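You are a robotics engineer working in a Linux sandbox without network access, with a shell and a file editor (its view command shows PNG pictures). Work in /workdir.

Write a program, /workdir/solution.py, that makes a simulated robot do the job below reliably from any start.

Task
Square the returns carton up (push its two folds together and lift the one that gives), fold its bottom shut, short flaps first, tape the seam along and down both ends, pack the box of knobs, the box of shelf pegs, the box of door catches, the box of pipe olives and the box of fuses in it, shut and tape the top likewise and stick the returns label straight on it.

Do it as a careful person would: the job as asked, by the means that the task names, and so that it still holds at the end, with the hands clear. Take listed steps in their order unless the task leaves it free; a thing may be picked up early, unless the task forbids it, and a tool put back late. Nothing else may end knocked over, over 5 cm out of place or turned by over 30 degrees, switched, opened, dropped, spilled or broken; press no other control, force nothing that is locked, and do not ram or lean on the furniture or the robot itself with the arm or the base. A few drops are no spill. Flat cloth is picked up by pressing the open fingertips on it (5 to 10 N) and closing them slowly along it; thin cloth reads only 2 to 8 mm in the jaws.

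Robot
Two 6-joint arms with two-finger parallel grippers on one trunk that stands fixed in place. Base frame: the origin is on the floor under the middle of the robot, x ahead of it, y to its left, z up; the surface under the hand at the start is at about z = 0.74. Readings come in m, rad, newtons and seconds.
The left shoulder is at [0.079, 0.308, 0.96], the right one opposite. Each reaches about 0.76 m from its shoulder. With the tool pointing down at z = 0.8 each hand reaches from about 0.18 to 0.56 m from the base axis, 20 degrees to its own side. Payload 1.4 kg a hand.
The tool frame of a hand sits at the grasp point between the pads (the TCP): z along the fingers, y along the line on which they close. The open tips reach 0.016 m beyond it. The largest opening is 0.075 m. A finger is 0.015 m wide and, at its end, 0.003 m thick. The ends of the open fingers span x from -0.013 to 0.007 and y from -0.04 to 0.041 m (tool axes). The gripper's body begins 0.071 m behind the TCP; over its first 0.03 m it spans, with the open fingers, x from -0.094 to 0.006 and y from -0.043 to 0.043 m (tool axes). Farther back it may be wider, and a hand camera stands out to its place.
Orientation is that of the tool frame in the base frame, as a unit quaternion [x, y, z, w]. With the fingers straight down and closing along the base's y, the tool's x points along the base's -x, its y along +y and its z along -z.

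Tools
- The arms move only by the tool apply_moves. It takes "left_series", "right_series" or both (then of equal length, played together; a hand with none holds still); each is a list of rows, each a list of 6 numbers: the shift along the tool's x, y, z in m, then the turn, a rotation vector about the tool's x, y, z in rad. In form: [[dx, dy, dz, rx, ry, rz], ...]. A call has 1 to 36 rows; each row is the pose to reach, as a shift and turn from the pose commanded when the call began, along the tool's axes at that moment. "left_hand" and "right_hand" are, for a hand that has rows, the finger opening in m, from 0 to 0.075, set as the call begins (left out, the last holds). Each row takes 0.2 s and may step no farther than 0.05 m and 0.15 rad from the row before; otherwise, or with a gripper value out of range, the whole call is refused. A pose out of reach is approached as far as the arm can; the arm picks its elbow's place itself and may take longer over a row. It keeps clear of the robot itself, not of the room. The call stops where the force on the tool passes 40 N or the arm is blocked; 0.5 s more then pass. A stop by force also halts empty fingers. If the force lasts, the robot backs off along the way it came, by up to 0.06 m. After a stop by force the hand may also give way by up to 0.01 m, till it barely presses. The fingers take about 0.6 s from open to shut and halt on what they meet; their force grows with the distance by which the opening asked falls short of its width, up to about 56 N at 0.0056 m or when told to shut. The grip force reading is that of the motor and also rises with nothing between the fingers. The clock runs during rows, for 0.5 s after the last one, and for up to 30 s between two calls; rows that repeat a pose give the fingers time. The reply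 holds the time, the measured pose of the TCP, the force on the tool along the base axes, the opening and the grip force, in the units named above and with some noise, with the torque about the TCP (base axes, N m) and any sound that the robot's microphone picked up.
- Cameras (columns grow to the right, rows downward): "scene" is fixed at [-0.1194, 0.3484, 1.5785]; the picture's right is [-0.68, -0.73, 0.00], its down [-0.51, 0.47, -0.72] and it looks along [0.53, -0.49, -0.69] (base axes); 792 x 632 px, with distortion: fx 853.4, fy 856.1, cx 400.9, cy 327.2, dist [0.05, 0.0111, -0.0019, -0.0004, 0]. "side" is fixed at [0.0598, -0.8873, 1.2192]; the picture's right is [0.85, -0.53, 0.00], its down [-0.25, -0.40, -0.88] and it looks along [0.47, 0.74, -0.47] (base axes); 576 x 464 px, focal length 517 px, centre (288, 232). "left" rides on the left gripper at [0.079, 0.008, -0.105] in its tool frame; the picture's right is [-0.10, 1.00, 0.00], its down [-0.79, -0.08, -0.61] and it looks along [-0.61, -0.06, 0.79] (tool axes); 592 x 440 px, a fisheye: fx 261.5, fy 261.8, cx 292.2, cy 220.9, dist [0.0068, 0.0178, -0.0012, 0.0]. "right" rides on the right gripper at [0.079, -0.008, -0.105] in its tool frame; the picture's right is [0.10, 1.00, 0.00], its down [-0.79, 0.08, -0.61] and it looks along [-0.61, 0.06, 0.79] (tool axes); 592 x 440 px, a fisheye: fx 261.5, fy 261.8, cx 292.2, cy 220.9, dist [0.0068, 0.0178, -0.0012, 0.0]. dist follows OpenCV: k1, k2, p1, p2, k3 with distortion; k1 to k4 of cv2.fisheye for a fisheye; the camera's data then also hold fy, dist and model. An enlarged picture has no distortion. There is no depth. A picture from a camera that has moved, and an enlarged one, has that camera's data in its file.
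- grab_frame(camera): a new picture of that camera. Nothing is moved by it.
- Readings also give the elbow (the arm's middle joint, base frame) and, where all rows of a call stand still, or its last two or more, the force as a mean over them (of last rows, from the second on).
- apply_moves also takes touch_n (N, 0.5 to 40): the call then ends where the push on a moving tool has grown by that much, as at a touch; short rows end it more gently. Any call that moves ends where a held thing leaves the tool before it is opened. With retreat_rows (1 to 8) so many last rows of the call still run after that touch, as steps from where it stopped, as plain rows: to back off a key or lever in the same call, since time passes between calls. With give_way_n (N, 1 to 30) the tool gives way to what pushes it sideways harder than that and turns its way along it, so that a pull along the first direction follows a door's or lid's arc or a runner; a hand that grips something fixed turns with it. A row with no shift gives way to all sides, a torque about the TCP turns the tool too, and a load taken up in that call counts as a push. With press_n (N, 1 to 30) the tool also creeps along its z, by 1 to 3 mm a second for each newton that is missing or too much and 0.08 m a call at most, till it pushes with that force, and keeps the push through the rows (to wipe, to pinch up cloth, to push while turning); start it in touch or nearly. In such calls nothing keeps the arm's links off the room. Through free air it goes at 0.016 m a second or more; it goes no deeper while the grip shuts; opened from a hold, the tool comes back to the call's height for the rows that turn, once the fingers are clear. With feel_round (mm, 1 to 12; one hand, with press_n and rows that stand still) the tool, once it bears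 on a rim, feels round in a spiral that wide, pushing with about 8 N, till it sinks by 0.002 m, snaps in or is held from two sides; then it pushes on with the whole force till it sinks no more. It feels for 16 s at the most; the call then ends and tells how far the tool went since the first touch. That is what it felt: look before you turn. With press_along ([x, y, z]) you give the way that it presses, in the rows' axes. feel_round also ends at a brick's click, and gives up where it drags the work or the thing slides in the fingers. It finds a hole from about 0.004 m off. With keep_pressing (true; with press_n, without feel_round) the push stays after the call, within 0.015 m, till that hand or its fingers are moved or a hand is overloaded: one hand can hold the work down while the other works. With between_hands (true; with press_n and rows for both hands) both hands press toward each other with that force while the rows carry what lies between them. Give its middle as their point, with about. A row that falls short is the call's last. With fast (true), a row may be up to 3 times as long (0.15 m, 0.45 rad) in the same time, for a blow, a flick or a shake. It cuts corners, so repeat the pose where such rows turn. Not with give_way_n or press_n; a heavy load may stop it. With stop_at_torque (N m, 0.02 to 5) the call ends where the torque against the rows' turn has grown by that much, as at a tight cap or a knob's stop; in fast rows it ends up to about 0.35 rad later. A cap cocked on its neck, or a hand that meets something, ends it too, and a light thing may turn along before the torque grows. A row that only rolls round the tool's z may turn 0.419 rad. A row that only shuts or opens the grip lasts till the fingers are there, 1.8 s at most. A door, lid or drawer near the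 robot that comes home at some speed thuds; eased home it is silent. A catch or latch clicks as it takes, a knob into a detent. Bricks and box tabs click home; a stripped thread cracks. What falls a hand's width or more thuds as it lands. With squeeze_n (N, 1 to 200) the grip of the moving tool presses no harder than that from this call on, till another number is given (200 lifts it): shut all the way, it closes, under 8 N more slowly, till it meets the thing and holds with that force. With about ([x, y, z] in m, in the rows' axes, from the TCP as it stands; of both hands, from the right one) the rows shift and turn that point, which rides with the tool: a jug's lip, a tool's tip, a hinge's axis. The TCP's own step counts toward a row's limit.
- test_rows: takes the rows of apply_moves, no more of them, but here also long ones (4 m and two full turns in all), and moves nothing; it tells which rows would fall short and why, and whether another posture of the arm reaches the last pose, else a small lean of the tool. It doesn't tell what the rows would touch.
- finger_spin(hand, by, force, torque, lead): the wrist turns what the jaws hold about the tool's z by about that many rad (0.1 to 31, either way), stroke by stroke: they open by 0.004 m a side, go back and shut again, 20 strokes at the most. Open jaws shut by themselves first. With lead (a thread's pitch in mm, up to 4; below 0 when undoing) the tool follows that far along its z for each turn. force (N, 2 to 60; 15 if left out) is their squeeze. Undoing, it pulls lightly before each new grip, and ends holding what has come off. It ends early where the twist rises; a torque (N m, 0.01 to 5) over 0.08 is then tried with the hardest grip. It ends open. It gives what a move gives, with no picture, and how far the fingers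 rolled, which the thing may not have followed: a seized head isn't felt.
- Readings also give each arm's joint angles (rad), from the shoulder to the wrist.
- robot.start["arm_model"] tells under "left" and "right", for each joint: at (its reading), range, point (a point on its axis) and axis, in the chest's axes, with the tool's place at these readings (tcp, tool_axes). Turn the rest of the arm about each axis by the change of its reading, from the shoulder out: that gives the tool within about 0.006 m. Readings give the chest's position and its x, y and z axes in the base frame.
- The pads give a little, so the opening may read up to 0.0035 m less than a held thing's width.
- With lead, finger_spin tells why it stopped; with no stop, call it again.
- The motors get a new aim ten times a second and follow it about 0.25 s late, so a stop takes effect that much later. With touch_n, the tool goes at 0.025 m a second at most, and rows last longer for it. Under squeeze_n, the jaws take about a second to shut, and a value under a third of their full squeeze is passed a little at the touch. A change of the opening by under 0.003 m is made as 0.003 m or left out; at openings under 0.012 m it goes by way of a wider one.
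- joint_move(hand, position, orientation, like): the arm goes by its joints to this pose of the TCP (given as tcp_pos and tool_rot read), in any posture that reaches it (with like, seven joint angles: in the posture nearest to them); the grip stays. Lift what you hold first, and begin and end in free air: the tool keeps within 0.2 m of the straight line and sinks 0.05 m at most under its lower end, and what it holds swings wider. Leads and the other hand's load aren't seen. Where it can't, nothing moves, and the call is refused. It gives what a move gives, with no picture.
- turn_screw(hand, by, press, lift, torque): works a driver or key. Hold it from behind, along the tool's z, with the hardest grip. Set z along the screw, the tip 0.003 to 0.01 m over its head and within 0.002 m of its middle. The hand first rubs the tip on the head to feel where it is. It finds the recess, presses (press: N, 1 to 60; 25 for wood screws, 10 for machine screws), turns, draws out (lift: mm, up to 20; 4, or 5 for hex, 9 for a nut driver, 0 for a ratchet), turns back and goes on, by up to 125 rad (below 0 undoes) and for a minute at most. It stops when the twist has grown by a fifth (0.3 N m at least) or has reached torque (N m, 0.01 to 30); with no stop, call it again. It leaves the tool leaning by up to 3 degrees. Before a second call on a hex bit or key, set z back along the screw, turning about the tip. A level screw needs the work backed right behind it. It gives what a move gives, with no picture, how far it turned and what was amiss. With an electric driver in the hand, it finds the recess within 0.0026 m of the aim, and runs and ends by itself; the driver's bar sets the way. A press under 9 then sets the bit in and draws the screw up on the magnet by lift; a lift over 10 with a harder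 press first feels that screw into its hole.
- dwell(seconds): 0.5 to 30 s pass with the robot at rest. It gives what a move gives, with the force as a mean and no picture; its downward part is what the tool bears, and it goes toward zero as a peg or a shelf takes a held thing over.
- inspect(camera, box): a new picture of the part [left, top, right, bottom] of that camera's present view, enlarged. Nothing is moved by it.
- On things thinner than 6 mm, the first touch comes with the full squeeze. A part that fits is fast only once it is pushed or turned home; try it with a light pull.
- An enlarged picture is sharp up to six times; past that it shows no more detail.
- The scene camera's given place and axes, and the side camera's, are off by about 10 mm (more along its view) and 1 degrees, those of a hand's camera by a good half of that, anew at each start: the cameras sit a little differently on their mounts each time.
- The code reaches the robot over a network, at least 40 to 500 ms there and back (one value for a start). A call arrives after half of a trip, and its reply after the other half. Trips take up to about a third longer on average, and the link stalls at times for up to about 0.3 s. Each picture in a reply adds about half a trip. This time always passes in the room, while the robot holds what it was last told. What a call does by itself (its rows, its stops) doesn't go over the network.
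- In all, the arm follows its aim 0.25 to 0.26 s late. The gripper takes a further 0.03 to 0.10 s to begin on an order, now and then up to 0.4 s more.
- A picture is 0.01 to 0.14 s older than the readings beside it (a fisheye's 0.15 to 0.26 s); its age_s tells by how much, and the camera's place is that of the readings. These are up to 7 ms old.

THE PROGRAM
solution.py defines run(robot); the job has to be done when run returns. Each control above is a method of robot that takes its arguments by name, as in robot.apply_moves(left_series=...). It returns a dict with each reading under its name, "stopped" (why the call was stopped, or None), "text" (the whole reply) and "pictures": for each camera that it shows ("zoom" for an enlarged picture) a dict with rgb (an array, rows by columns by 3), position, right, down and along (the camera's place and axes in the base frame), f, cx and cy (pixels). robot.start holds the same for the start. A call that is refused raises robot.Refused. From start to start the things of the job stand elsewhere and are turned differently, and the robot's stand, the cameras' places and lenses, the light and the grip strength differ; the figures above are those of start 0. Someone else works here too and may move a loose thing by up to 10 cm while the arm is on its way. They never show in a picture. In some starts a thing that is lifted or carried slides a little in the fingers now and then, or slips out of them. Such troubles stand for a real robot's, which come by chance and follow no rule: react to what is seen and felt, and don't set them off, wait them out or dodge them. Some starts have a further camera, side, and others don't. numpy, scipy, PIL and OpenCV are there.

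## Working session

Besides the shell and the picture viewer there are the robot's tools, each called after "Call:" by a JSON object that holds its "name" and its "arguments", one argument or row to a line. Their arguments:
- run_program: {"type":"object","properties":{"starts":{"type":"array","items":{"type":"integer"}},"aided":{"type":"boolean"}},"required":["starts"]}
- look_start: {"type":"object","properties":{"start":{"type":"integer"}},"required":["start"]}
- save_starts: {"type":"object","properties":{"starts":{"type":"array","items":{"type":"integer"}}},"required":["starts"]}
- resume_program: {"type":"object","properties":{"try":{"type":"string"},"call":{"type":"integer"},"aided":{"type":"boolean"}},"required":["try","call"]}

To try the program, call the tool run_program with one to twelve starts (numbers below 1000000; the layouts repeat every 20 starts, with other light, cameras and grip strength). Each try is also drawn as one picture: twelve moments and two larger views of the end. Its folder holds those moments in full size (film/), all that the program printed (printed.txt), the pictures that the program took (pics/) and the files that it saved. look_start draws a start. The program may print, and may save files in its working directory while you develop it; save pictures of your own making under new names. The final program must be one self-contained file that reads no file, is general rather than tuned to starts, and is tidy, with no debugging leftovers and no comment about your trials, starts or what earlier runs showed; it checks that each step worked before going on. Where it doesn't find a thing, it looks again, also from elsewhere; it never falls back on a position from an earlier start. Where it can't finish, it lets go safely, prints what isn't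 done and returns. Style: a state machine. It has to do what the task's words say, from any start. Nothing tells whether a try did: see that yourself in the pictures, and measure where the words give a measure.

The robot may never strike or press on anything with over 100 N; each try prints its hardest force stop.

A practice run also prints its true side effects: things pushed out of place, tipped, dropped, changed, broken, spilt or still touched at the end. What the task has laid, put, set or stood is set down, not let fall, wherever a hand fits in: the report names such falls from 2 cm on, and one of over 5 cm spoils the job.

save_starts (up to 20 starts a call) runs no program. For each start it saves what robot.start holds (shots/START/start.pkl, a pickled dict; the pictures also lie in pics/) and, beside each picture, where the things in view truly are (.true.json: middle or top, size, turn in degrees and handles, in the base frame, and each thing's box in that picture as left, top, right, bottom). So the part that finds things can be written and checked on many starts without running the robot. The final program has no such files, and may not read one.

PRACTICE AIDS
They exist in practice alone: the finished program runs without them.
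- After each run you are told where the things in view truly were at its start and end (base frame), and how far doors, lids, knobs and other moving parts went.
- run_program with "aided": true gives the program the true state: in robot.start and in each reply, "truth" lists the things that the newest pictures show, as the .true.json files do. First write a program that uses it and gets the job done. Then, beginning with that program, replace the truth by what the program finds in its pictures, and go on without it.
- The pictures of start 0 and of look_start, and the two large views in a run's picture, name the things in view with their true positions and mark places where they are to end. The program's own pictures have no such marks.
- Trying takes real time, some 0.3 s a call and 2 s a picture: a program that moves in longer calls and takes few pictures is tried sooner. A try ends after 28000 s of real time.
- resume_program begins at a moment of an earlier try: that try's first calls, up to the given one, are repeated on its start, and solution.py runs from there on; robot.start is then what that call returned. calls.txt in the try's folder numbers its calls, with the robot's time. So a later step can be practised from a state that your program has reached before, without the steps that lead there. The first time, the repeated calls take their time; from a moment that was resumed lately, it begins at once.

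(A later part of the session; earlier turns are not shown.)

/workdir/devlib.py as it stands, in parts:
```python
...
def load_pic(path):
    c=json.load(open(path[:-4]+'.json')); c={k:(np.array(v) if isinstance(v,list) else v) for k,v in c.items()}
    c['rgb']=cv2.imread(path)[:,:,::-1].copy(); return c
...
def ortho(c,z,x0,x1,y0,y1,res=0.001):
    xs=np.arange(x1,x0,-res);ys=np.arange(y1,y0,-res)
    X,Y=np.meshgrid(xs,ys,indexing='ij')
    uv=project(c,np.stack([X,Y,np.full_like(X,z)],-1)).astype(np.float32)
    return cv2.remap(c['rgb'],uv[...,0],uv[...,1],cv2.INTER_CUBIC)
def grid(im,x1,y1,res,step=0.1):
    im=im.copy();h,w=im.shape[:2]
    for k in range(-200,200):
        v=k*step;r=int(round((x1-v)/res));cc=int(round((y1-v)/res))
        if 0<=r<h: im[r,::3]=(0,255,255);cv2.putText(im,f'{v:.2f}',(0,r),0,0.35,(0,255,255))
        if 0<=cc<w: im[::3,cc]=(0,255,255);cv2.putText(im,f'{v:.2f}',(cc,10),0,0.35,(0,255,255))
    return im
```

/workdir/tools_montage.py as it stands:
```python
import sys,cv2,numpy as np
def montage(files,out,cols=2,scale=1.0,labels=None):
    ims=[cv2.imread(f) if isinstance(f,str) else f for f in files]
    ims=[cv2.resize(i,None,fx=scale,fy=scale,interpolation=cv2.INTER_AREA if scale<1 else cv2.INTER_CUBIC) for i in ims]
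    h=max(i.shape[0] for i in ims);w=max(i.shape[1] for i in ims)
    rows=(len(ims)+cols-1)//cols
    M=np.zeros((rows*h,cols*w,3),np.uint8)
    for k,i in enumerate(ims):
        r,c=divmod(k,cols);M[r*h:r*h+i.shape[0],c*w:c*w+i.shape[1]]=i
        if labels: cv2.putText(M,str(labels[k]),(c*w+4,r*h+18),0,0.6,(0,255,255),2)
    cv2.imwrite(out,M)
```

```bash
cd /workdir && ls runs/092_start536/pics | sed -n '1,400p' | tail -120 | tr '\n' ' '; echo; cat tmp/v2.py; cat src/z_dev.py
```

```text
386_zoom.json 386_zoom.png 387_zoom.json 387_zoom.png 388_left.json 388_left.png 389_right.json 389_right.png 390_zoom.json 390_zoom.png 391_zoom.json 391_zoom.png 392_left.json 392_left.png 393_right.json 393_right.png 396_zoom.json 396_zoom.png 397_zoom.json 397_zoom.png 398_right.json 398_right.png 401_scene.json 401_scene.png 402_side.json 402_side.png 403_right.json 403_right.png 406_scene.json 406_scene.png 407_side.json 407_side.png 408_right.json 408_right.png 411_scene.json 411_scene.png 412_side.json 412_side.png 413_right.json 413_right.png 416_scene.json 416_scene.png 417_side.json 417_side.png 418_right.json 418_right.png 421_scene.json 421_scene.png 422_side.json 422_side.png 423_right.json 423_right.png 426_scene.json 426_scene.png 427_side.json 427_side.png 428_right.json 428_right.png 433_zoom.json 433_zoom.png 434_zoom.json 434_zoom.png 435_left.json 435_left.png 436_right.json 436_right.png 437_zoom.json 437_zoom.png 438_zoom.json 438_zoom.png 439_left.json 439_left.png 440_right.json 440_right.png 443_zoom.json 443_zoom.png 444_zoom.json 444_zoom.png 445_right.json 445_right.png 448_scene.json 448_scene.png 449_side.json 449_side.png 450_right.json 450_right.png 453_scene.json 453_scene.png 454_side.json 454_side.png 455_right.json 455_right.png 458_scene.json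 458_scene.png 459_side.json 459_side.png 460_right.json 460_right.png 463_scene.json 463_scene.png 464_side.json 464_side.png 465_right.json 465_right.png 468_scene.json 468_scene.png 469_side.json 469_side.png 470_right.json 470_right.png 473_scene.json 473_scene.png 474_side.json 474_side.png 475_right.json 475_right.png 480_zoom.json 480_zoom.png 481_zoom.json 481_zoom.png 
"""tile pictures by call number: run start cols w calls..."""
import cv2,sys,glob,os,numpy as np
d=glob.glob(f'/workdir/runs/{sys.argv[1]}*_start{sys.argv[2]}')[0]
cols=int(sys.argv[3]);w=int(sys.argv[4])
calls=[int(l.split()[0]) for l in open(d+'/calls.txt') if 'grab_frame' in l or 'inspect' in l]
fs=sorted(glob.glob(d+'/pics/*.png'),key=lambda f:int(os.path.basename(f).split('_')[0]))[-len(calls):]
ims=[]
for n in sys.argv[5:]:
    if n.startswith('f'): f=sorted(glob.glob(d+'/film/*.png'))[int(n[1:])]
    else: f=fs[calls.index(int(n))]
    im=cv2.imread(f);im=cv2.resize(im,(w,int(w*0.75)),interpolation=cv2.INTER_AREA)
    cv2.putText(im,n+' '+f.split('/')[-1][:-4],(4,16),0,0.55,(0,255,255),2);ims.append(im)
ims+=[0*ims[0]]*(-len(ims)%cols)
cv2.imwrite('/workdir/tmp/a.png',np.vstack([np.hstack(ims[i:i+cols]) for i in range(0,len(ims),cols)]))


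# ---- development only -------------------------------------------------------
np.set_printoptions(suppress=True, linewidth=200)
def dev_start():
    m = re.search(r"start(\d+)", os.getcwd()); return int(m.group(1)) if m else -1
def plain(o):
    if isinstance(o, enum.Enum): return ("@enum", o.name)
    if isinstance(o, dict): return ("@dict", [(plain(k), plain(v)) for k, v in o.items()])
    if isinstance(o, (list, tuple)): return ("@list" if isinstance(o, list) else "@tuple", [plain(v) for v in o])
    if globals().get(type(o).__name__) is type(o) and type(o).__name__ != "Rotation":
        return ("@obj", type(o).__name__, {k: plain(v) for k, v in o.__dict__.items() if k not in ("robot", "mishaps", "motion", "tone", "rgb", "views_seen", "reply", "last", "truth") and not (k == "arms" and isinstance(o, Eyes))})
    return o
def unplain(o):
    if not isinstance(o, tuple): return o
    if o[0] == "@enum": return State[o[1].replace("LABEL", "PEEL")]
    if o[0] == "@dict": return {unplain(k): unplain(v) for k, v in o[1]}
    if o[0] == "@obj":
        x = object.__new__(globals()[o[1]]); x.__dict__.update({k: unplain(v) for k, v in o[2].items()}); return x
    return (list if o[0] == "@list" else tuple)(unplain(v) for v in o[1])
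def dev_truth(self):
    T = getattr(self.eyes, "truth", {})
    c = T.get("returns carton")
    if not c: return ""
    return f" TRUE {c['centre']} yaw {c['yaw']} tilt {c['tilt']} " + " ".join("".join(w[0] for w in n.split()[2:]) + f"={t['now']:.0f}" for n, t in T.items() if "now" in t and "carton" in n and abs(t["now"]) > 3)
def show(self, label, views, fit):
    if fit is None: return note(f"  see {label}: nothing")
    t = fit.thing
    s = f"  see {label} [{self.calls()}] {'+'.join(v.camera[:2] for v in views)} share {fit.share:.2f} m {fit.merit:.2f} n {fit.count} " + "/".join(f"{(m > 0.3).mean():.2f}" if len(m) else "-" for m in fit.met)
    if isinstance(t, Carton):
        s += f" p {origin(t.T).round(3)} wall {origin(t.wall(3)).round(3)} yaw {deg(yaw_of(axis(t.T, 0))):.1f} up {axis(t.T, 2)[2]:.2f} corner {deg(t.corner):.0f} flaps {[round(deg(t.flaps[1, k])) for k in range(4)]}" + ("" if label in ("learn", "flat") else dev_truth(self))
    else:
        s += f" p {at(t.T, GUN_MIDDLE if isinstance(t, Gun) else NOWHERE).round(3)} yaw {deg(yaw_of(axis(t.T, 0))):.1f}"
        for n, k in getattr(self.eyes, "truth", {}).items():
            if n.split()[-1] in label.split() and "carton" not in n: s += f" TRUE {k.get('centre')} {k.get('yaw')} {k.get('tilt')}"
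    note(s)
    os.makedirs("see", exist_ok=True)
    name = f"see/{self.calls():04d}_{len(os.listdir('see')):03d}_{label.split(' shown')[0].replace(' ', '_')}"
    shown = [v for v in views if True][-4:] if len(views) != len(fit.cameras) else views
    ims = []
    for v in views[:16]:
        match = [T for T in fit.cameras if gap(T, v.T)[0] < 0.06 and gap(T, v.T)[1] < 0.25]
        if not match: continue
        T0, v.T = v.T, min(match, key=lambda T: gap(T, v.T)[0] + gap(T, v.T)[1])
        im = v.rgb.copy(); O = Outline(v, t, self.screens("carton") if isinstance(t, Carton) else (), spacing=6)
        for p, k in zip(O.uv, O.met()): cv2.circle(im, tuple((p * 16).astype(int)), 18, (0, 255, 0) if k > 0.3 else (255, 0, 255), -1, cv2.LINE_AA, 4)
        v.T = T0
        ims.append(cv2.resize(im, (528, 420), interpolation=cv2.INTER_AREA))
    if ims: cv2.imwrite(name + ".jpg", np.hstack(ims[:4])[:, :, ::-1])
    if len(views) <= 4:
        with open(name + ".pkl", "wb") as f:
            pickle.dump({"job": plain(self), "views": plain(views), "fit": plain(t), "images": [cv2.imencode(".jpg", v.rgb, [cv2.IMWRITE_JPEG_QUALITY, 97, cv2.IMWRITE_JPEG_SAMPLING_FACTOR, cv2.IMWRITE_JPEG_SAMPLING_FACTOR_444])[1] for v in views]}, f)
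def checkpoint(self):
    t = getattr(self, "reply", self.robot.start)["time_s"]
    note(f"=== {self.state.name} call {self.calls()} t={t:.1f} real {time.time() - T_REAL:.0f}")
    with open(f"cp_{self.calls():04d}_{self.state.name}.pkl", "wb") as f: pickle.dump({"t": t, "call": self.calls(), "job": plain(self)}, f)
    return self.state.name in STOP
def dump(self, views):
    with open("survey.pkl", "wb") as f:
        pickle.dump({"job": plain(self), "views": plain(views), "images": [cv2.imencode(".jpg", v.rgb, [cv2.IMWRITE_JPEG_QUALITY, 97, cv2.IMWRITE_JPEG_SAMPLING_FACTOR, cv2.IMWRITE_JPEG_SAMPLING_FACTOR_444])[1] for v in views]}, f)
    if DUMP_ONLY: raise SystemExit
Job.show, Job.checkpoint, Job.dump = show, checkpoint, dump
T_REAL = time.time()
def revive(data, robot):
    job = unplain(data); job.robot = robot; job.__dict__.setdefault("taped", None); job.__dict__.setdefault("tows_left", 3); job.__dict__.setdefault("missed", []); job.mishaps = Trouble, robot.Refused, ValueError, LookupError; job.eyes.motion, job.eyes.arms = job, job.arms
    return job
def run(robot):
    import traceback
    robot.no_side = dev_start() // 20 % 2 == 1 and NO_SIDE
    job = None
    if robot.start["time_s"] > 0:
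        found = []
        for f in glob.glob(f"/workdir/runs/{RESUME}*_start{dev_start()}/cp_*.pkl"):
            call = int(os.path.basename(f).split("_")[1])
            try: t = [float(l.split()[1]) for l in open(os.path.dirname(f) + "/calls.txt") if l.split()[0] == str(call)]
            except OSError: continue
            if t and abs(t[0] - robot.start["time_s"]) < 2.5: found.append(f)
        f = max(found); d = pickle.load(open(f, "rb"))
        job = revive(d["job"], robot); job.base = d["call"]; job.tries = dict.fromkeys(State, 0); note("resumed", f)
    else: job = Job(robot)
    try: (EXPERIMENT or Job.run)(job)
    except SystemExit: pass
    except Exception: note("!!! CRASH", traceback.format_exc()); raise
STOP, NO_SIDE, EXPERIMENT, RESUME, DUMP_ONLY = (), True, None, "", False
```

```bash
cd /workdir && cat src/f_eyes.py; cat src/m_job.py
```

```text
# ----------------------------------------------------------------------------
# Knowing where things are. One Kalman filter holds the errors of both arms and of the fixed cameras,
# and the carton, which is what they are measured by.
# ----------------------------------------------------------------------------
SPAN = {"left": slice(0, 19), "right": slice(19, 38), "scene": slice(38, 44), "side": slice(44, 50)}
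CARTON = slice(50, 65)
ARM_USUAL = np.append(np.zeros(17), (0.08, 0.15))
ARM_DOUBT = np.concatenate([[0.025, 0.025, 0.012], [0.015] * 2, rad([1, 1, 1, 4, 2, 4]), [0.006] * 3, [0.01] * 3, [0.035, 0.06]])
CAMERA_DOUBT = vec(0.012, 0.012, 0.012, 0.015, 0.015, 0.015)
HAND_PLAY = vec(0.0015, 0.0015, 0.0015, 0.004, 0.004, 0.004)


def arm_covariance(hand):
    """An arm's errors turn its tool by some degrees, but where it works they shift it by only some millimetres."""
    Q = AS_READ[hand].inverse(pose((0.36, 0.3 * SIDE[hand], 0.88), aimed(0, 0)))[0]
    H = columns(*(origin(Linkage(hand, 1e-5 * e).forward(Q) - AS_READ[hand].forward(Q)) / 1e-5 for e in np.eye(19)))
    cov = np.diag(ARM_DOUBT ** 2)
    return cov - cov @ H.T @ np.linalg.solve(H @ cov @ H.T + 0.005 ** 2 * np.eye(3), H @ cov)


def doubt(shift, turn, height=0.001, tilt=0.004):
    """How far off a pose may be."""
    return vec(shift, shift, height, tilt, tilt, turn)


def carton_doubt(shift, turn, shear=0.02, flaps=None, **more):
    """How far off the carton may be; flaps tells it for some of those at its upper end."""
    return np.concatenate([doubt(shift, turn, **more), [shear], [(flaps or {}).get(side, 0.03) for side in range(4)], [0.02] * 4])


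def ground(x_range, y_range, z, step):
    """A level grid of points."""
    xs, ys = (np.arange(low, high + 1e-6, step) for low, high in (x_range, y_range))
    return vec(xs[:, None], ys, z)


def mosaic(views, P, colour, blocks=(), steep=0):
    """How much of a colour the views see at each of some points. With steep, views from above count for more."""
    total, count = np.zeros((2, *P.shape[:-1]))
    for view in views:
        tones, seen = view.sample(P, blocks)
        seen = seen * unit(origin(view.T) - P)[..., 2] ** steep
        total, count = total + colour(tones) * seen, count + seen
    return total / (count + 0.2)


class Eyes:
    def __init__(self, motion):
        self.motion, self.arms = motion, motion.arms
        self.errors = np.concatenate([ARM_USUAL, ARM_USUAL, np.zeros(12)])
        self.correct_arms()
        self.cov = block_diag(*map(arm_covariance, HANDS), *[np.diag(CAMERA_DOUBT ** 2)] * 2, np.zeros((15, 15)))
        self.carton, self.casts = None, {}
        pictures = motion.robot.start["pictures"]
        self.fixed = {name: self.view(pictures[name], name) for name in ("scene", "side") if name in pictures}
        if self.fixed.get("side") and getattr(motion.robot, "no_side", False): del self.fixed["side"]  # DEV

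    def take(self, camera, P=None):
        """A new view; with some points, an enlarged one that holds them."""
        if P is None:
            reply = self.motion.robot.grab_frame(camera=camera)
        else:
            whole = self.aligned(self.fixed[camera])
            uv = whole.project(P)
            middle = np.clip((uv.min(0) + uv.max(0)) / 2, 0, whole.size)
            half = whole.size * np.clip((np.ptp(uv, axis=0) / whole.size).max() / 2 + 0.06, 0.1, 0.5)
            middle = np.clip(middle, half, whole.size - half)
            reply = self.motion.robot.inspect(camera=camera, box=[int(v) for v in (*middle - half, *middle + half)])
        self.truth = {t["name"]: t for t in reply.get("truth", [])}  # DEV
        return self.view(next(iter(reply["pictures"].values())), camera)

    def view(self, picture, camera):
        view = View(picture, camera)
        view.tone -= self.casts.get(camera, 0)
        view.cast = self.casts.get(camera, 0)  # DEV
        view.arms = {hand: (arm.joints, arm.width, arm.held) for hand, arm in self.arms.items()}
        if camera in HANDS:
            view.mounted = inv(self.arms[camera].reported) @ view.given
        view.call = self.motion.calls()  # DEV
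        return self.aligned(view)

    def balance(self, views):
        """Takes each camera's colour cast, as the flat carton shows it, out of these views and all later ones."""
        P = raised(level(self.carton.T, TABLE), 0.011) @ pose(ground((-0.18, 0.18), (-0.11, 0.11), 0, 0.01))
        for camera in {view.camera for view in views}:
            own = [view for view in views if view.camera == camera]
            tones = np.vstack([tones[seen] for tones, seen in (view.sample(origin(P)) for view in own)])
            self.casts[camera] = (np.median(tones, 0) - KRAFT_TONE) * (0, 1, 1) if len(tones) > 100 else NOWHERE
            for view in own:
                view.tone -= self.casts[camera]
                view.cast = self.casts[camera]  # DEV

    @staticmethod
    def camera(view, errors):
        if view.camera in HANDS:
            return Linkage(view.camera, errors).camera(view.arms[view.camera][0], view.mounted)
        return nudged(view.given, errors)

    def aligned(self, view):
        """The view with its camera, and the robot in it, where they are now thought to have been."""
        view.T = self.camera(view, self.errors[SPAN[view.camera]])
        balls = {hand: np.column_stack(self.arms[hand].linkage.balls(*state)) for hand, state in view.arms.items()}
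        view.screen = np.vstack([np.delete(b, CAMERA, 0) if hand == view.camera else b for hand, b in balls.items()])
        return view

    def expect(self, carton, sigma):
        """Says where the carton should be now, and how far off that may be."""
        self.carton = carton
        self.cov[CARTON], self.cov[:, CARTON] = 0, 0
        self.cov[CARTON, CARTON] = np.diag(sigma ** 2)
        self.motion.room["carton"] = carton.blocks()

    def loosen(self, sigma):
        self.cov[CARTON, CARTON] += np.diag(sigma ** 2)

    def fit(self, views, others=(), **options):
        """The carton fitted to some views, without yet being believed."""
        M = np.zeros((6 * len(views) + 15, len(self.cov)))
        M[-15:, CARTON] = np.eye(15)
        play = np.zeros(len(M))
        for i, view in enumerate(map(self.aligned, views)):
            errors = self.errors[SPAN[view.camera]]
            moved = np.array([self.camera(view, errors + 1e-5 * e) for e in np.eye(len(errors))])
            M[6 * i:6 * i + 6, SPAN[view.camera]] = nudge_between(view.T, moved).T / 1e-5
            play[6 * i:6 * i + 6] = HAND_PLAY * (1 if view.camera in HANDS else 0.15)
        cov = M @ self.cov @ M.T + np.diag(play ** 2 + 1e-11)
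        fit = Fit(views, self.carton, cov, others, **options)
        fit.M, fit.cov = M, cov
        return fit

    def believe(self, fit):
        spread = self.cov @ fit.M.T
        self.errors = self.errors + (spread @ np.linalg.solve(fit.cov, fit.change))[:CARTON.start]
        told = np.linalg.solve(np.eye(len(fit.cov)) + fit.information @ fit.cov, fit.information)
        self.cov -= spread @ (told + told.T) @ spread.T / 2
        self.carton = fit.thing
        self.motion.room["carton"] = self.carton.blocks()
        self.correct_arms()

    def correct_arms(self):
        for hand, arm in self.arms.items():
            arm.linkage = Linkage(hand, self.errors[SPAN[hand]])

    def pin(self):
        """Lets the carton's present place and heading define the frame that everything is counted in."""
        known = CARTON.start + np.array([0, 1, 5])
        self.cov -= self.cov[:, known] @ np.linalg.solve(self.cov[np.ix_(known, known)], self.cov[known])

    def gains(self, hand, Q):
        """How much a look from each of some postures would tell of an arm's errors."""
        errors = self.errors[SPAN[hand]]
        moved = np.array([Linkage(hand, errors + 1e-5 * e).camera(Q) for e in np.eye(len(errors))])
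        M = np.moveaxis(nudge_between(Linkage(hand, errors).camera(Q), moved) / 1e-5 / (2 * HAND_PLAY), 0, -1)
        return np.linalg.slogdet(np.eye(6) + M @ self.cov[SPAN[hand], SPAN[hand]] @ np.swapaxes(M, 1, 2))[1]

    def refine(self, thing, views, sigma, others=(), least=0.4, **options):
        """A thing other than the carton, fitted to the views that show it best."""
        P = corners(thing.blocks())
        rays = np.array([origin(view.T) for view in views]) - P.mean(0)
        worth = np.array([view.sample(P, others)[1].mean() ** 3 * math.sqrt(view.f[0]) for view in views])
        worth *= (0.3 + np.abs(unit(rays)[:, 2])) / norm(rays)
        views = [views[i] for i in np.argsort(-worth)[:3] if worth[i] >= least * worth.max()]
        play = [HAND_PLAY * (0.4 if view.camera in HANDS else 1) for view in views]
        return Fit(views, thing, np.diag(np.concatenate([*play, sigma]) ** 2), others, **options)

    def candidates(self, thing, views, x_range, y_range, others):
        """Fits of a thing where its colour shows within some bounds, at its height and turned any way."""
        step, z = 0.005, origin(thing.T)[2]
        P = ground(x_range, y_range, z, step)
        shown = mosaic(views, P, thing.colour, others, 3)
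        blobs = ndimage.gaussian_filter(shown, 0.018 / step) - ndimage.gaussian_filter(shown, 0.06 / step)
        peaks = np.flatnonzero((blobs == ndimage.maximum_filter(blobs, 13)) & (blobs > max(0.01, 0.3 * blobs.max())))
        centred = thing.placed(pose(-thing.heart))
        body = np.concatenate([at(T, np.hstack(choices(*[np.linspace(-0.9, 0.9, 6)] * 2, [0])) * half)
                               for T, half in centred.blocks()[:2]])
        line = np.arange(-8, 9) * step
        dx, dy, yaw = choices(line, line, np.arange(0, thing.period, rad(10)))
        cells = np.moveaxis(at(lying(dx, dy, 0, yaw), body)[..., :2] / step + 50, -1, 0)
        fits = []
        for x, y, _ in P.reshape(-1, 3)[peaks[np.argsort(-blobs.flat[peaks])[:3]]]:
            patch = np.array([ground((x - 0.25, x + 0.25), (y - 0.25, y + 0.25), z + k * thing.size[2], step) for k in (-0.4, 0.4)])
            cover = ndimage.map_coordinates(mosaic(views, patch, thing.surface, others, 3).mean(0), cells, order=1).mean(1)
            for _ in range(4):
                k = int(np.argmax(cover))
                guess = thing.placed(lying(x + dx[k, 0], y + dy[k, 0], z, yaw[k, 0]) @ centred.T)
                fits.append(self.refine(guess, views, doubt(0.006, 0.12), others, starts=(16, 4)))
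                cover[((np.hypot(dx - dx[k], dy - dy[k]) < 0.016) & (np.abs(wrap(yaw - yaw[k], thing.period)) < 0.4))[:, 0]] = 0
            if max(fit.merit for fit in fits) > 0.7:
                break
        return fits

    def locate(self, postures, views, x_range, y_range, others):
        """A thing found in one of its postures, of which the first is the likely one, or None; and how sure that is."""
        best, merit = None, 0.46
        for thing in postures:
            fits = self.candidates(thing, views, x_range, y_range, others)
            if fits:
                guess = max(fits, key=lambda fit: (fit.merit - 0.3) * math.sqrt(fit.count)).thing
                fit = max((self.refine(guess.placed(guess.T @ pose(guess.heart, rot(Z, turn)) @ pose(-guess.heart)), views,
                                       doubt(0.004, 0.1), others, starts=(16, 1)) for turn in (0, -0.35, 0.35)),
                          key=lambda fit: fit.merit)
                if fit.merit > (merit + 0.04 if thing is postures[0] else max(merit + 0.08, 0.76)):
                    best, merit = thing.placed(level(fit.thing.T, origin(thing.T)[2])), fit.merit
                    self.last = fit  # DEV
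            if merit > 0.88:
                break
        if not best: self.last = None  # DEV
        return best, merit


# ----------------------------------------------------------------------------
# The job.
# ----------------------------------------------------------------------------
class State(enum.IntEnum):
    (SURVEY, CLEAR, SQUARE, STAND, BOTTOM_SHORT, BOTTOM_LONG, BOTTOM_TAPE, TURN, PACK,
     TOP_SHORT, TOP_LONG, TOP_TAPE, STOW, PEEL, LAY, PRESS, DONE) = range(17)


AIMS = ("find the things", "make room for the carton", "square the carton up", "stand it on end",
        "fold the bottom's short flaps", "fold the bottom's long flaps", "tape the bottom", "turn the carton over",
        "pack the boxes", "fold the top's short flaps", "fold the top's long flaps", "tape the top",
        "put the tape gun back", "peel the label off", "lay it on the carton", "press it on")
TRIES = 8


class Job(Labelling):
    """Each state's step returns the state to go to, or None for the next one. A step that meets trouble is
    backed out of and tried again from what is seen then."""

    def __init__(self, robot):
        super().__init__(robot)
        self.mishaps = Trouble, robot.Refused, ValueError, LookupError
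        self.state = State.SURVEY
        self.tries = dict.fromkeys(State, 0)
        self.packed, self.taped, self.tows_left = {}, None, 3
        self.label_is, self.label_plan = "fed", None

    @property
    def site(self):
        return self.top_site if self.state >= State.TURN else self.bottom_site

    def steps(self):
        return {State.SURVEY: self.survey, State.CLEAR: self.clear, State.SQUARE: self.square, State.STAND: self.stand,
                State.BOTTOM_SHORT: self.fold_short, State.BOTTOM_LONG: self.fold_long, State.BOTTOM_TAPE: self.seal,
                State.TURN: self.turn, State.PACK: self.pack_next,
                State.TOP_SHORT: self.fold_short, State.TOP_LONG: self.fold_long, State.TOP_TAPE: self.seal,
                State.STOW: self.stow_gun, State.PEEL: self.peel_label, State.LAY: self.lay_label, State.PRESS: self.press_label}

    def run(self):
        troubled = False
        while self.state is not State.DONE:
            if self.checkpoint(): return  # DEV
            try:
                self.state = self.fall_back() if troubled else self.steps()[self.state]() or State(self.state + 1)
                troubled = False
            except self.mishaps as trouble:
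                print(f"While trying to {AIMS[self.state]}: {trouble}.")
                note("!!! TROUBLE", self.state.name, trouble, *([] if isinstance(trouble, Trouble) else [__import__("traceback").format_exc()]))  # DEV
                self.tries[self.state] += 1
                self.back_off()
                if self.tries[self.state] >= TRIES:
                    return self.give_up()
                troubled = True
        self.checkpoint()  # DEV
        print("The carton is packed, taped and labelled.")

    def fall_back(self):
        """Looks at the carton after some trouble, and gives the state that suits it."""
        self.set_down()
        if self.state is not State.SURVEY:
            self.eyes.loosen(carton_doubt(0.008, 0.06, 0.04, dict.fromkeys(range(4), 0.1)))
            self.stand_back()
            self.watch(sure=0.8)
        if self.state in (State.SQUARE, State.STAND) and not self.on_end() and self.carton.corner < rad(78):
            return State.CLEAR if self.carton.corner < rad(45) else State.SQUARE
        if self.state in (State.STAND, State.BOTTOM_SHORT, State.BOTTOM_LONG):
            return max(self.state, State.BOTTOM_SHORT) if self.on_end() else State.STAND
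        if self.state in (State.BOTTOM_TAPE, State.TOP_TAPE) and self.least(LONG) < 38:
            return State(self.state - 1)
        if self.state >= State.PEEL:
            return {"fed": State.PEEL, "held": State.LAY, "laid": State.PRESS}[self.label_is]
        return self.state

    def clear(self):
        self.bottom_site, self.top_site = self.choose_site(BOTTOM_SITES, 0.16), self.choose_site(TOP_SITES, 0.1)
        self.make_room(self.keep_out() + self.berth(), open_carton(self.top_site))

    def seal(self):
        if self.taped is not self.state:
            self.tape()
        if not self.check_tape():
            self.taped = None
            if self.tries[self.state] < 2:
                raise Trouble("the tape has gaps")
            print("The tape may still have gaps.")

    def turn(self):
        if self.least(LONG) > 70:
            self.eyes.expect(self.carton.folded(range(4), SHUT).upended(), carton_doubt(0.003, 0.015))
        if not self.on_end():
            self.turn_over()
        if not self.on_end():
            raise Trouble("the carton isn't upright")

    def pack_next(self):
        waiting = [name for name in BOXES if name not in self.packed]
        if waiting:
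            self.straighten()
            self.centre()
            name = waiting[0]
            if not self.over_carton(name) and self.out_of_reach(name):
                self.draw_off(lambda carton: max(self.reach_of(hand, name, self.things[name].T[None], ANY_LEAN, but=["carton"],
                                                               solid=carton.blocks())[0] for hand in HANDS))
            self.pack(name)
            if name not in self.packed:
                raise Trouble(f"the {name} isn't in the carton")
            self.tries[self.state] = 0
            return State.PACK

    def back_off(self):
        """Takes the load off both hands and sets down what they hold."""
        for step in (self.ease_off, self.set_down):
            try:
                step()
            except self.mishaps as trouble:
                note("!!! in recovery", step.__name__, trouble)  # DEV
                print(f"While backing off: {trouble}.")

    def give_up(self):
        with contextlib.suppress(*self.mishaps):
            self.travel(PARKED)
        print("Not done:", "; ".join(AIMS[self.state:]) + ".")

    def ease_off(self):
        for arm in self.arms.values():
            arm.relax()
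        self.move({hand: arm.now for hand, arm in self.arms.items()})
        empty = [hand for hand in HANDS if hand not in self.holding and not (hand == "left" and self.label_is == "held")]
        self.grip({hand: max(self.arms[hand].width + 0.008, 0.03) for hand in empty if self.arms[hand].width > 0.0009} or {"left": self.arms["left"].width})
        self.retreat([hand for hand, arm in self.arms.items() if gaps_of(arm.balls(), self.blocks()) < 0.02])

    def set_down(self):
        """Puts back what is still between the fingers, and looks for what isn't."""
        for hand, (name, grip, width) in list(self.holding.items()):
            arm = self.arms[hand]
            self.grip({hand: 0}, hold=5)
            if arm.width > 0.012:
                self.holding[hand] = name, grip, arm.width
                self.put(hand, self.things[name].T, min(OPEN, width + 0.028))
            else:
                del self.holding[hand]
                arm.let_go()
                self.things[name] = self.things[name].placed(level(arm.now @ inv(grip), origin(self.things[name].T)[2]))
                self.find(name)


def run(robot):
    Job(robot).run()
```

```bash
cd /workdir && python3 - <<'E'
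import cv2,numpy as np
d='runs/092_start536/pics/'
ims=[cv2.imread(d+n) for n in ('403_right.png','408_right.png','413_right.png','423_right.png','401_scene.png','402_side.png')]
ims=[cv2.resize(i,(592,440),interpolation=cv2.INTER_AREA) for i in ims]
cv2.imwrite('tmp/a.png',np.vstack([np.hstack(ims[:3]),np.hstack(ims[3:])]))
E
grep -o '"red tape gun[^}]*}' runs/092_start536/*.txt | tail -2; grep "tape gun" runs/092_start536/trace.txt | tail -8 | cut -c1-220; cat devlib.py | head -60
```

```text
  see confirm tape gun [646] sc+si+ri share 0.00 m 0.00 n 103 0.00/0.00 p [ 0.404 -0.283  0.769] yaw 23.9
  see find tape gun: nothing
  see find tape gun: nothing
  see find tape gun: nothing
  see find tape gun: nothing
  see find tape gun: nothing
  see find tape gun: nothing
!!! TROUBLE BOTTOM_TAPE the tape gun can't be found
import numpy as np, cv2, pickle, json, glob, os
from tools_montage import montage
def load_pic(path):
    c=json.load(open(path[:-4]+'.json')); c={k:(np.array(v) if isinstance(v,list) else v) for k,v in c.items()}
    c['rgb']=cv2.imread(path)[:,:,::-1].copy(); return c
def start(i): return pickle.load(open(f'/workdir/shots/{i}/start.pkl','rb'))
def truth(i):
    T={}
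    for f in glob.glob(f'/workdir/shots/{i}/pics/*.true.json'):
        for t in json.load(open(f))['things']: T[t['name']]=t
    return T
def project(c,P):
    P=np.asarray(P,float); d=P-c['position']
    x=d@c['right'];y=d@c['down'];z=d@c['along']
    m=c.get('model');k=c.get('dist')
    if m=='fisheye':
        r=np.hypot(x,y)+1e-12;t=np.arctan2(r,z);t2=t*t
        td=t*(1+t2*(k[0]+t2*(k[1]+t2*(k[2]+t2*k[3]))));a=x/r*td;b=y/r*td
    else:
        z=np.maximum(z,1e-3);a=x/z;b=y/z
        if m=='radial':
            r2=a*a+b*b;s=1+r2*(k[0]+r2*(k[1]+r2*k[4]))
            a,b=a*s+2*k[2]*a*b+k[3]*(r2+2*a*a),b*s+k[2]*(r2+2*b*b)+2*k[3]*a*b
    return np.stack([c['cx']+c['f']*a,c['cy']+c.get('fy',c['f'])*b],-1)
def ortho(c,z,x0,x1,y0,y1,res=0.001):
    xs=np.arange(x1,x0,-res);ys=np.arange(y1,y0,-res)
    X,Y=np.meshgrid(xs,ys,indexing='ij')
    uv=project(c,np.stack([X,Y,np.full_like(X,z)],-1)).astype(np.float32)
    return cv2.remap(c['rgb'],uv[...,0],uv[...,1],cv2.INTER_CUBIC)
def grid(im,x1,y1,res,step=0.1):
    im=im.copy();h,w=im.shape[:2]
    for k in range(-200,200):
        v=k*step;r=int(round((x1-v)/res));cc=int(round((y1-v)/res))
        if 0<=r<h: im[r,::3]=(0,255,255);cv2.putText(im,f'{v:.2f}',(0,r),0,0.35,(0,255,255))
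        if 0<=cc<w: im[::3,cc]=(0,255,255);cv2.putText(im,f'{v:.2f}',(cc,10),0,0.35,(0,255,255))
    return im
```

View /workdir/tmp/a.png

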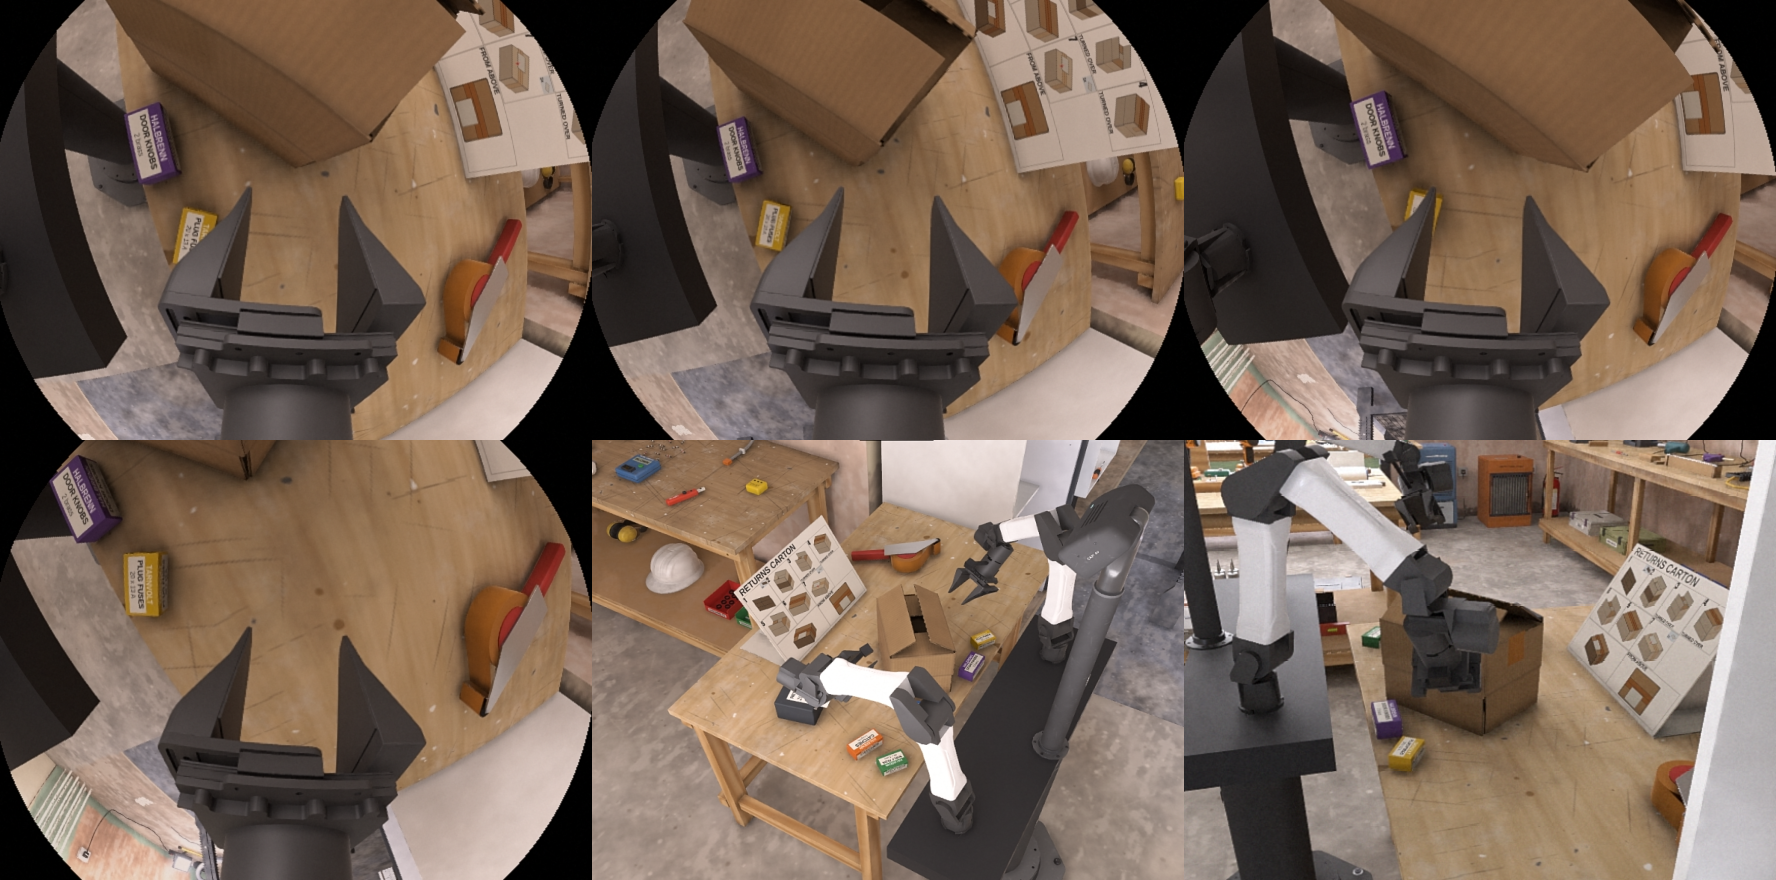

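```bash
cd /workdir && cat py; cat tmp/dbg.py; cat src/e_sight.py
```

```text
#!/bin/bash
PYTHONPATH=$PYTHONPATH:/workdir OMP_NUM_THREADS=1 python3 "$@"
import sys,os
sys.path.insert(0,'/workdir')
import mock as M
from mock import *
os.chdir('/workdir/tmp/mock/s')
def load(i):
    r=Robot(i);d=pickle.load(open(f'/workdir/tmp/mock/{i}/fail.pkl','rb'));j=revive(d,r);r.job=j;return j


# ----------------------------------------------------------------------------
# Pictures, and the outlines of things in them.
# ----------------------------------------------------------------------------
TONES = np.array([[1 / 3, 1, 0.5], [1 / 3, -1, 0.5], [1 / 3, 0, -1]], np.float32)
EDGES = [(a, b, sa, sb) for a, b in ((0, 1), (1, 2), (0, 2)) for sa in (-1, 1) for sb in (-1, 1)]


def screened(eye, P, blocks, slack=0.003):
    """Which points lie behind one of some blocks, as seen from an eye or from one eye each."""
    far = norm(P - eye)
    out = np.zeros(far.shape, bool)
    for T, half in blocks:
        start, way = (eye - origin(T)) @ T[:3, :3], unit(P - eye) @ T[:3, :3] + 1e-12
        a, b = (-half - start) / way, (half - start) / way
        enter, leave = np.minimum(a, b).max(-1), np.maximum(a, b).min(-1)
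        out |= (enter + 2e-4 < leave) & (enter > 0) & (enter < far - slack)
    return out


def behind(eye, P, middles, radii):
    """Which points lie behind one of some balls, as an eye sees them."""
    to = middles - eye
    ahead = to @ unit(P - eye).T
    return ((ahead > 0) & (ahead < norm(P - eye)) & (ahead ** 2 > (dot(to, to) - radii ** 2)[..., None])).any(-2)


class View:
    """A picture and its camera. Its tones are brightness, redness and yellowness, as logarithms; the last two
    give a colour's hue and strength."""

    def __init__(self, picture, camera):
        self.camera = camera
        R = np.column_stack([picture[key] for key in ("right", "down", "along")])
        self.T = self.given = pose(picture["position"], Rotation.from_matrix(R).as_matrix())
        self.f = vec(picture["f"], picture.get("fy", picture["f"]))
        self.centre = vec(picture["cx"], picture["cy"])
        self.fisheye = picture.get("model") == "fisheye"
        self.dist = np.array(picture.get("dist", np.zeros(5)), float)
        self.size = vec(*picture["rgb"].shape[1::-1])
        self.tone = np.log(cv2.GaussianBlur(picture["rgb"].astype(np.float32), (0, 0), 0.7) + 8) @ TONES
        self.screen = NO_BALLS
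        self.rgb = picture["rgb"]  # DEV

    def project(self, P):
        x, y, z = np.moveaxis((P - origin(self.T)) @ self.T[:3, :3], -1, 0)
        k = self.dist
        if self.fisheye:
            r = np.hypot(x, y) + 1e-12
            t = np.arctan2(r, z)
            s = t * (1 + t * t * (k[0] + t * t * (k[1] + t * t * (k[2] + t * t * k[3])))) / r
            a, b = x * s, y * s
        else:
            a, b = x / np.maximum(z, 1e-3), y / np.maximum(z, 1e-3)
            r2 = np.minimum(a * a + b * b, 1.5)
            s = 1 + r2 * (k[0] + r2 * (k[1] + r2 * k[4]))
            a, b = a * s + 2 * k[2] * a * b + k[3] * (r2 + 2 * a * a), b * s + k[2] * (r2 + 2 * b * b) + 2 * k[3] * a * b
        return np.stack([a, b], -1) * self.f + self.centre

    def inside(self, uv, margin=3):
        ok = (uv > margin).all(-1) & (uv < self.size - 1 - margin).all(-1)
        if self.fisheye:
            ok &= norm(uv - self.centre) < self.size[0] / 2 - 8 - margin
        return ok

    def read(self, uv):
        """The tones at some places."""
        flat = np.ascontiguousarray(uv.reshape(-1, 2), np.float32)
        rows = np.resize(flat, (len(flat) // 1000 + 1, 1000, 2))
        out = cv2.remap(self.tone, rows, None, cv2.INTER_LINEAR, borderMode=cv2.BORDER_REPLICATE)
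        return out.reshape(-1, 3)[:len(flat)].reshape(*uv.shape[:-1], 3)

    def hidden(self, P, blocks=()):
        """Which points lie behind the robot or behind one of some blocks."""
        return behind(origin(self.T), P, self.screen[:, :3], self.screen[:, 3]) | screened(origin(self.T), P, blocks)

    def sample(self, P, blocks=()):
        """The tones at some points, and which of those are in sight."""
        uv = self.project(P)
        return self.read(uv), self.inside(uv) & ~self.hidden(P.reshape(-1, 3), blocks).reshape(P.shape[:-1])

    def ridges(self, reach):
        """For eight directions, how much more of an edge lies within some pixels of each place than is usual there."""
        smooth = cv2.GaussianBlur(self.tone, (0, 0), 1.0)
        gx, gy = (cv2.Sobel(smooth, cv2.CV_32F, k, 1 - k) / 8 for k in (1, 0))
        xx, xy, yy = (cv2.GaussianBlur(dot(a, b), (0, 0), 1.5) for a, b in ((gx, gx), (gx, gy), (gy, gy)))
        out = []
        for angle in np.arange(8) * math.pi / 4:
            across = np.maximum(0, (xx - yy) * math.cos(angle) + 2 * xy * math.sin(angle) - 0.6 * (xx + yy))
            near = cv2.dilate(across / (0.4 * (xx + yy) + 1e-4), np.ones((2 * reach + 1,) * 2))
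            out.append(near - cv2.blur(near, (8 * reach + 1,) * 2))
        return np.array(out)


def rim(half, eye, step):
    """Points of a drum's rim on the end that faces an eye, with the ways along the rim and into the drum."""
    out = heading(np.linspace(0, 2 * math.pi, max(12, int(6.3 * half[0] / step)), endpoint=False))
    return out * half[0] + Z * half[2] * np.sign(eye[2]), np.cross(Z, out), -out


def contour(half, eye, step, seamless):
    """Points of a block's outline as an eye sees it, with the ways along the outline and into the block."""
    found = []
    for a, b, sa, sb in EDGES:
        c = 3 - a - b
        n = int(2 * half[c] / step + 0.3)
        if (sa * eye[a] > half[a]) != (sb * eye[b] > half[b]) and half[c] > 0.004 \
                and not seamless[2 * a + (sa > 0)] and not seamless[2 * b + (sb > 0)]:
            edge = np.zeros((3, n, 3))
            edge[0, :, a], edge[0, :, b], edge[1, :, c] = sa * half[a], sb * half[b], 1
            edge[2] = -edge[0] / math.hypot(half[a], half[b])
            edge[0, :, c] = ((np.arange(n) + 0.5) * 2 / max(n, 1) - 1) * half[c]
            found.append(edge)
    return np.concatenate(found + [np.zeros((3, 0, 3))], 1)


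class Outline:
    """Points on the edges of a thing that a camera sees, with the normals that point off the thing."""

    def __init__(self, view, thing, others=(), spacing=9):
        blocks, seamless, found = thing.blocks(), thing.seamless(), []
        for i, (T, half) in enumerate(blocks):
            eye = (origin(view.T) - origin(T)) @ T[:3, :3]
            step = min(max(0.004, spacing * norm(eye) / min(view.f[0], 1000)), half.max() / 3)
            found.append(rim(half, eye, step) if i in thing.round else contour(half, eye, step, seamless[i]))
        part = np.concatenate([np.full(len(edges[0]), i) for i, edges in enumerate(found)])
        local, ahead, inward = (np.concatenate(v) for v in zip(*found))
        T = np.array([T for T, _ in blocks])[part]
        P = at(T, local)
        uv = view.project(P)
        normal = unit(view.project(P + 1e-3 * along(T, ahead)) - uv)[:, ::-1] * (1, -1)
        normal = times(-np.sign(dot(view.project(P + 1e-3 * along(T, inward)) - uv, normal) + 1e-12), normal)
        solid = [b for i, b in enumerate(blocks) if i not in thing.round]
        keep = view.inside(uv) & ~view.hidden(P, [*solid, *others])
        self.view, self.thing = view, thing
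        self.part, self.local, self.P, self.uv, self.normal = (v[keep] for v in (part, local, P, uv, normal))
        self.scale = view.f[0] / norm(self.P - origin(view.T))
        self.blur = np.hypot(0.6, 0.0008 * self.scale)

    def slopes(self, changes):
        """How many pixels each point moves off the thing as the camera is nudged, and as the thing's parts change."""
        g = columns(*(dot(self.view.project(self.P + 1e-5 * e) - self.uv, self.normal) / 1e-5 for e in (X, Y, Z)))
        camera = -np.hstack([g, np.cross(self.P - origin(self.view.T), g)])
        return camera, dot(at(changes[:, self.part], self.local), g).T

    def steps(self, reach):
        """For each point, the likeliest steps in the picture across its edge: how far off they lie and their weights."""
        pitch = np.maximum(0.7, 0.0005 * self.scale)
        n = int(np.clip(np.max(reach / pitch, initial=0), 6, 90)) + 6
        across = np.arange(-n, n + 1) * pitch[:, None]
        line = self.uv[:, None] + across[..., None] * self.normal[:, None]
        tangent = self.normal[:, ::-1] * (1, -1) * pitch[:, None]
        tones = np.mean([self.view.read(line + k * tangent[:, None]) for k in (-5, -2.5, 0, 2.5, 5)], 0)
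        slope = norm(ndimage.gaussian_filter1d(tones, 1.1, axis=1, order=1) * (1, 1.5, 1.5))
        low, mid, high = slope[:, 5:-7], slope[:, 6:-6], slope[:, 7:-5]
        place = across[:, 6:-6] + pitch[:, None] * np.clip((high - low) / (2 * (2 * mid - low - high) + 1e-9), -0.5, 0.5)
        beside = ndimage.uniform_filter1d(tones, 3, axis=1)
        weight = (mid > low) & (mid >= high) & self.view.inside(line[:, 6:-6])
        weight = weight * mid ** 2 / (mid ** 2 + 0.014 ** 2)
        weight = weight * self.thing.likeness(beside[:, 2:-10], beside[:, 10:-2], self.part[:, None])
        best = np.argsort(-weight, axis=1)[:, :6]
        return np.take_along_axis(place, best, 1), np.take_along_axis(weight, best, 1)

    def tones(self):
        """For each point, the tones on the way from it to the thing's middle, and the one just outside it."""
        inward = self.view.project(origin(self.thing.T)) - self.uv
        inner = self.view.read(self.uv[:, None] + inward[:, None] * vec(0.12, 0.25, 0.45, 0.7)[:, None])
        return inner, self.view.read(self.uv + times(2 + 0.003 * self.scale, self.normal))

    def met(self, slack=1.0):
        """How well each point lies on a step in the picture."""
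        place, weight = self.steps(3 * slack * self.blur)
        return (weight * np.exp(-0.5 * (place / (1.3 * slack * self.blur[:, None])) ** 2)).max(1)


def evidence(met):
    """How much some points of an outline speak for it (above zero) or against it."""
    return float(np.log((met + 0.1) / 0.35).sum())


def consensus(J, place, weight, blur, mean, cov, starts):
    """The change that brings most points of an outline onto steps in the pictures, from several first guesses.
    Also gives what the pictures tell of that change, as an information matrix."""
    values, vectors = np.linalg.eigh(cov)
    root = (vectors * np.sqrt(np.maximum(values, 0)))[:, values > 1e-12]
    A, base = J @ root, J @ mean
    n = root.shape[1]
    z = np.random.default_rng(0).normal(size=(starts, n)) * np.linspace(0.3, 1.5, starts)[:, None]
    z[0] = np.linalg.lstsq(root, -mean, rcond=None)[0]
    spread = norm(A) * (0.5 if starts > 1 else 0)
    pairs = (A[:, :, None] * A[:, None, :]).reshape(len(A), n * n)
    for width in (1, 0.7, 0.5, 0.35, 0.25, 0.17, 0.1, 0.05, 0, 0, 0, 0):
        sigma = np.hypot(1.3 * blur, width * spread)
        off = (place - (z @ A.T + base)[..., None]) / sigma[:, None]
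        met = weight * np.exp(-0.5 * np.minimum(off * off, 50))
        share = met / (met.sum(2, keepdims=True) + 0.08)
        trust = 0.25 * share.sum(2) / sigma ** 2
        aim = dot(share, place) / (share.sum(2) + 1e-9) - base
        z = np.linalg.solve((trust @ pairs).reshape(-1, n, n) + np.eye(n), ((trust * aim) @ A)[..., None])[..., 0]
        if width == 0.17 and starts > 24:
            z = z[np.argsort(0.5 * dot(z, z) - 0.25 * np.log(1 + met.max(2) / 0.08).sum(1))[:starts // 2]]
    k = int(np.argmax(0.25 * np.log(1 + met.max(2) / 0.08).sum(1) - 0.5 * dot(z, z)))
    return mean + root @ z[k], (J.T * trust[k]) @ J


class Fit:
    """A thing fitted to its outlines in some views. The covariance is that of six nudges for each view's camera
    and then of the thing's own changes."""

    def __init__(self, views, thing, cov, others=(), starts=(40, 8, 1), first=None):
        cameras, n = [view.T for view in views], 6 * len(views)
        self.change = np.zeros(len(cov)) if first is None else np.concatenate([np.zeros(n), first])
        for count, share in zip(starts + (0,), (1, 0.4, 0.1, 0)[-len(starts) - 1:]):
            self.thing = thing.moved(self.change[n:])
            for i, view in enumerate(views):
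                view.T = nudged(cameras[i], self.change[6 * i:])
            outlines = [Outline(view, self.thing, others) for view in views]
            if not count:
                break
            parts = np.array([[T for T, _ in thing.moved(self.change[n:] + 1e-5 * e).blocks()]
                              for e in np.eye(len(cov) - n + 1, len(cov) - n)])
            rows = []
            for i, outline in enumerate(outlines):
                J = np.zeros((len(outline.uv), len(cov)))
                J[:, 6 * i:6 * i + 6], J[:, n:] = outline.slopes((parts[:-1] - parts[-1]) / 1e-5)
                rows.append((J, *outline.steps(3 * share * np.sqrt(dot(J @ cov, J))), outline.blur))
            step, self.information = consensus(*map(np.concatenate, zip(*rows)), -self.change, cov, count)
            self.change = self.change + step
        self.met = [outline.met() for outline in outlines]
        self.part = np.concatenate([outline.part for outline in outlines])
        self.count = len(self.part)
        self.share = float((np.concatenate(self.met) > 0.3).sum() / max(self.count, 1))
        self.outlines = outlines
        self.merit = thing.merit(self) if self.count >= 12 else 0.0
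        self.evidence = evidence(np.concatenate(self.met))
        self.cameras = [view.T for view in views]
        for view, T in zip(views, cameras):
            view.T = T


def search(views, thing, reach, turns, count=5):
    """The likeliest few places for a thing within some reach of where it is, turned about the vertical."""
    line = np.arange(-reach, reach + 1e-6, 0.01)
    shifts = np.hstack([*choices(line, line), np.zeros((len(line) ** 2, 1))])
    score = np.zeros((len(turns), len(shifts)))
    for view in views:
        ridges = view.ridges(int(np.clip(0.008 * view.f[0] / norm(origin(view.T) - origin(thing.T)), 3, 12)))
        screen, view.screen = view.screen, NO_BALLS
        for k, turn in enumerate(turns):
            outline = Outline(view, thing.placed(nudged(thing.T, vec(0, 0, 0, 0, 0, turn))), spacing=24)
            uv = view.project(outline.P + shifts[:, None])
            way = np.round(yaw_of(outline.normal) * 8 / math.pi).astype(int) % 8
            u, v = np.moveaxis(np.clip(uv, 0, view.size - 1).astype(int), -1, 0)
            score[k] += (ridges[way, v, u] * view.inside(uv)).sum(1)
        view.screen = screen
    cube = score.reshape(len(turns), len(line), len(line))
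    peaks = np.flatnonzero(cube == ndimage.maximum_filter(cube, 3))
    best = zip(*np.unravel_index(peaks[np.argsort(-score.flat[peaks])[:count]], score.shape))
    return [thing.placed(nudged(thing.T, np.append(shifts[i], (0, 0, turns[k])))) for k, i in best]
```

```bash
cd /workdir && cat > tmp/g1.py <<'E'
import sys; sys.path.insert(0,'/workdir')
from devlib import *
d='runs/092_start536/pics/'
ims=[]
for n in ('423_right.png','401_scene.png','403_right.png'):
    c=load_pic(d+n)
    for z in (0.795,):
        ims.append(grid(ortho(c,z,0.45,0.9,-0.75,-0.35,0.0008),0.9,-0.35,0.0008,0.05))
cv2.imwrite('tmp/a.png',np.hstack(ims)[:,:,::-1])
E
./py tmp/g1.py
```

```text
(no output)
```

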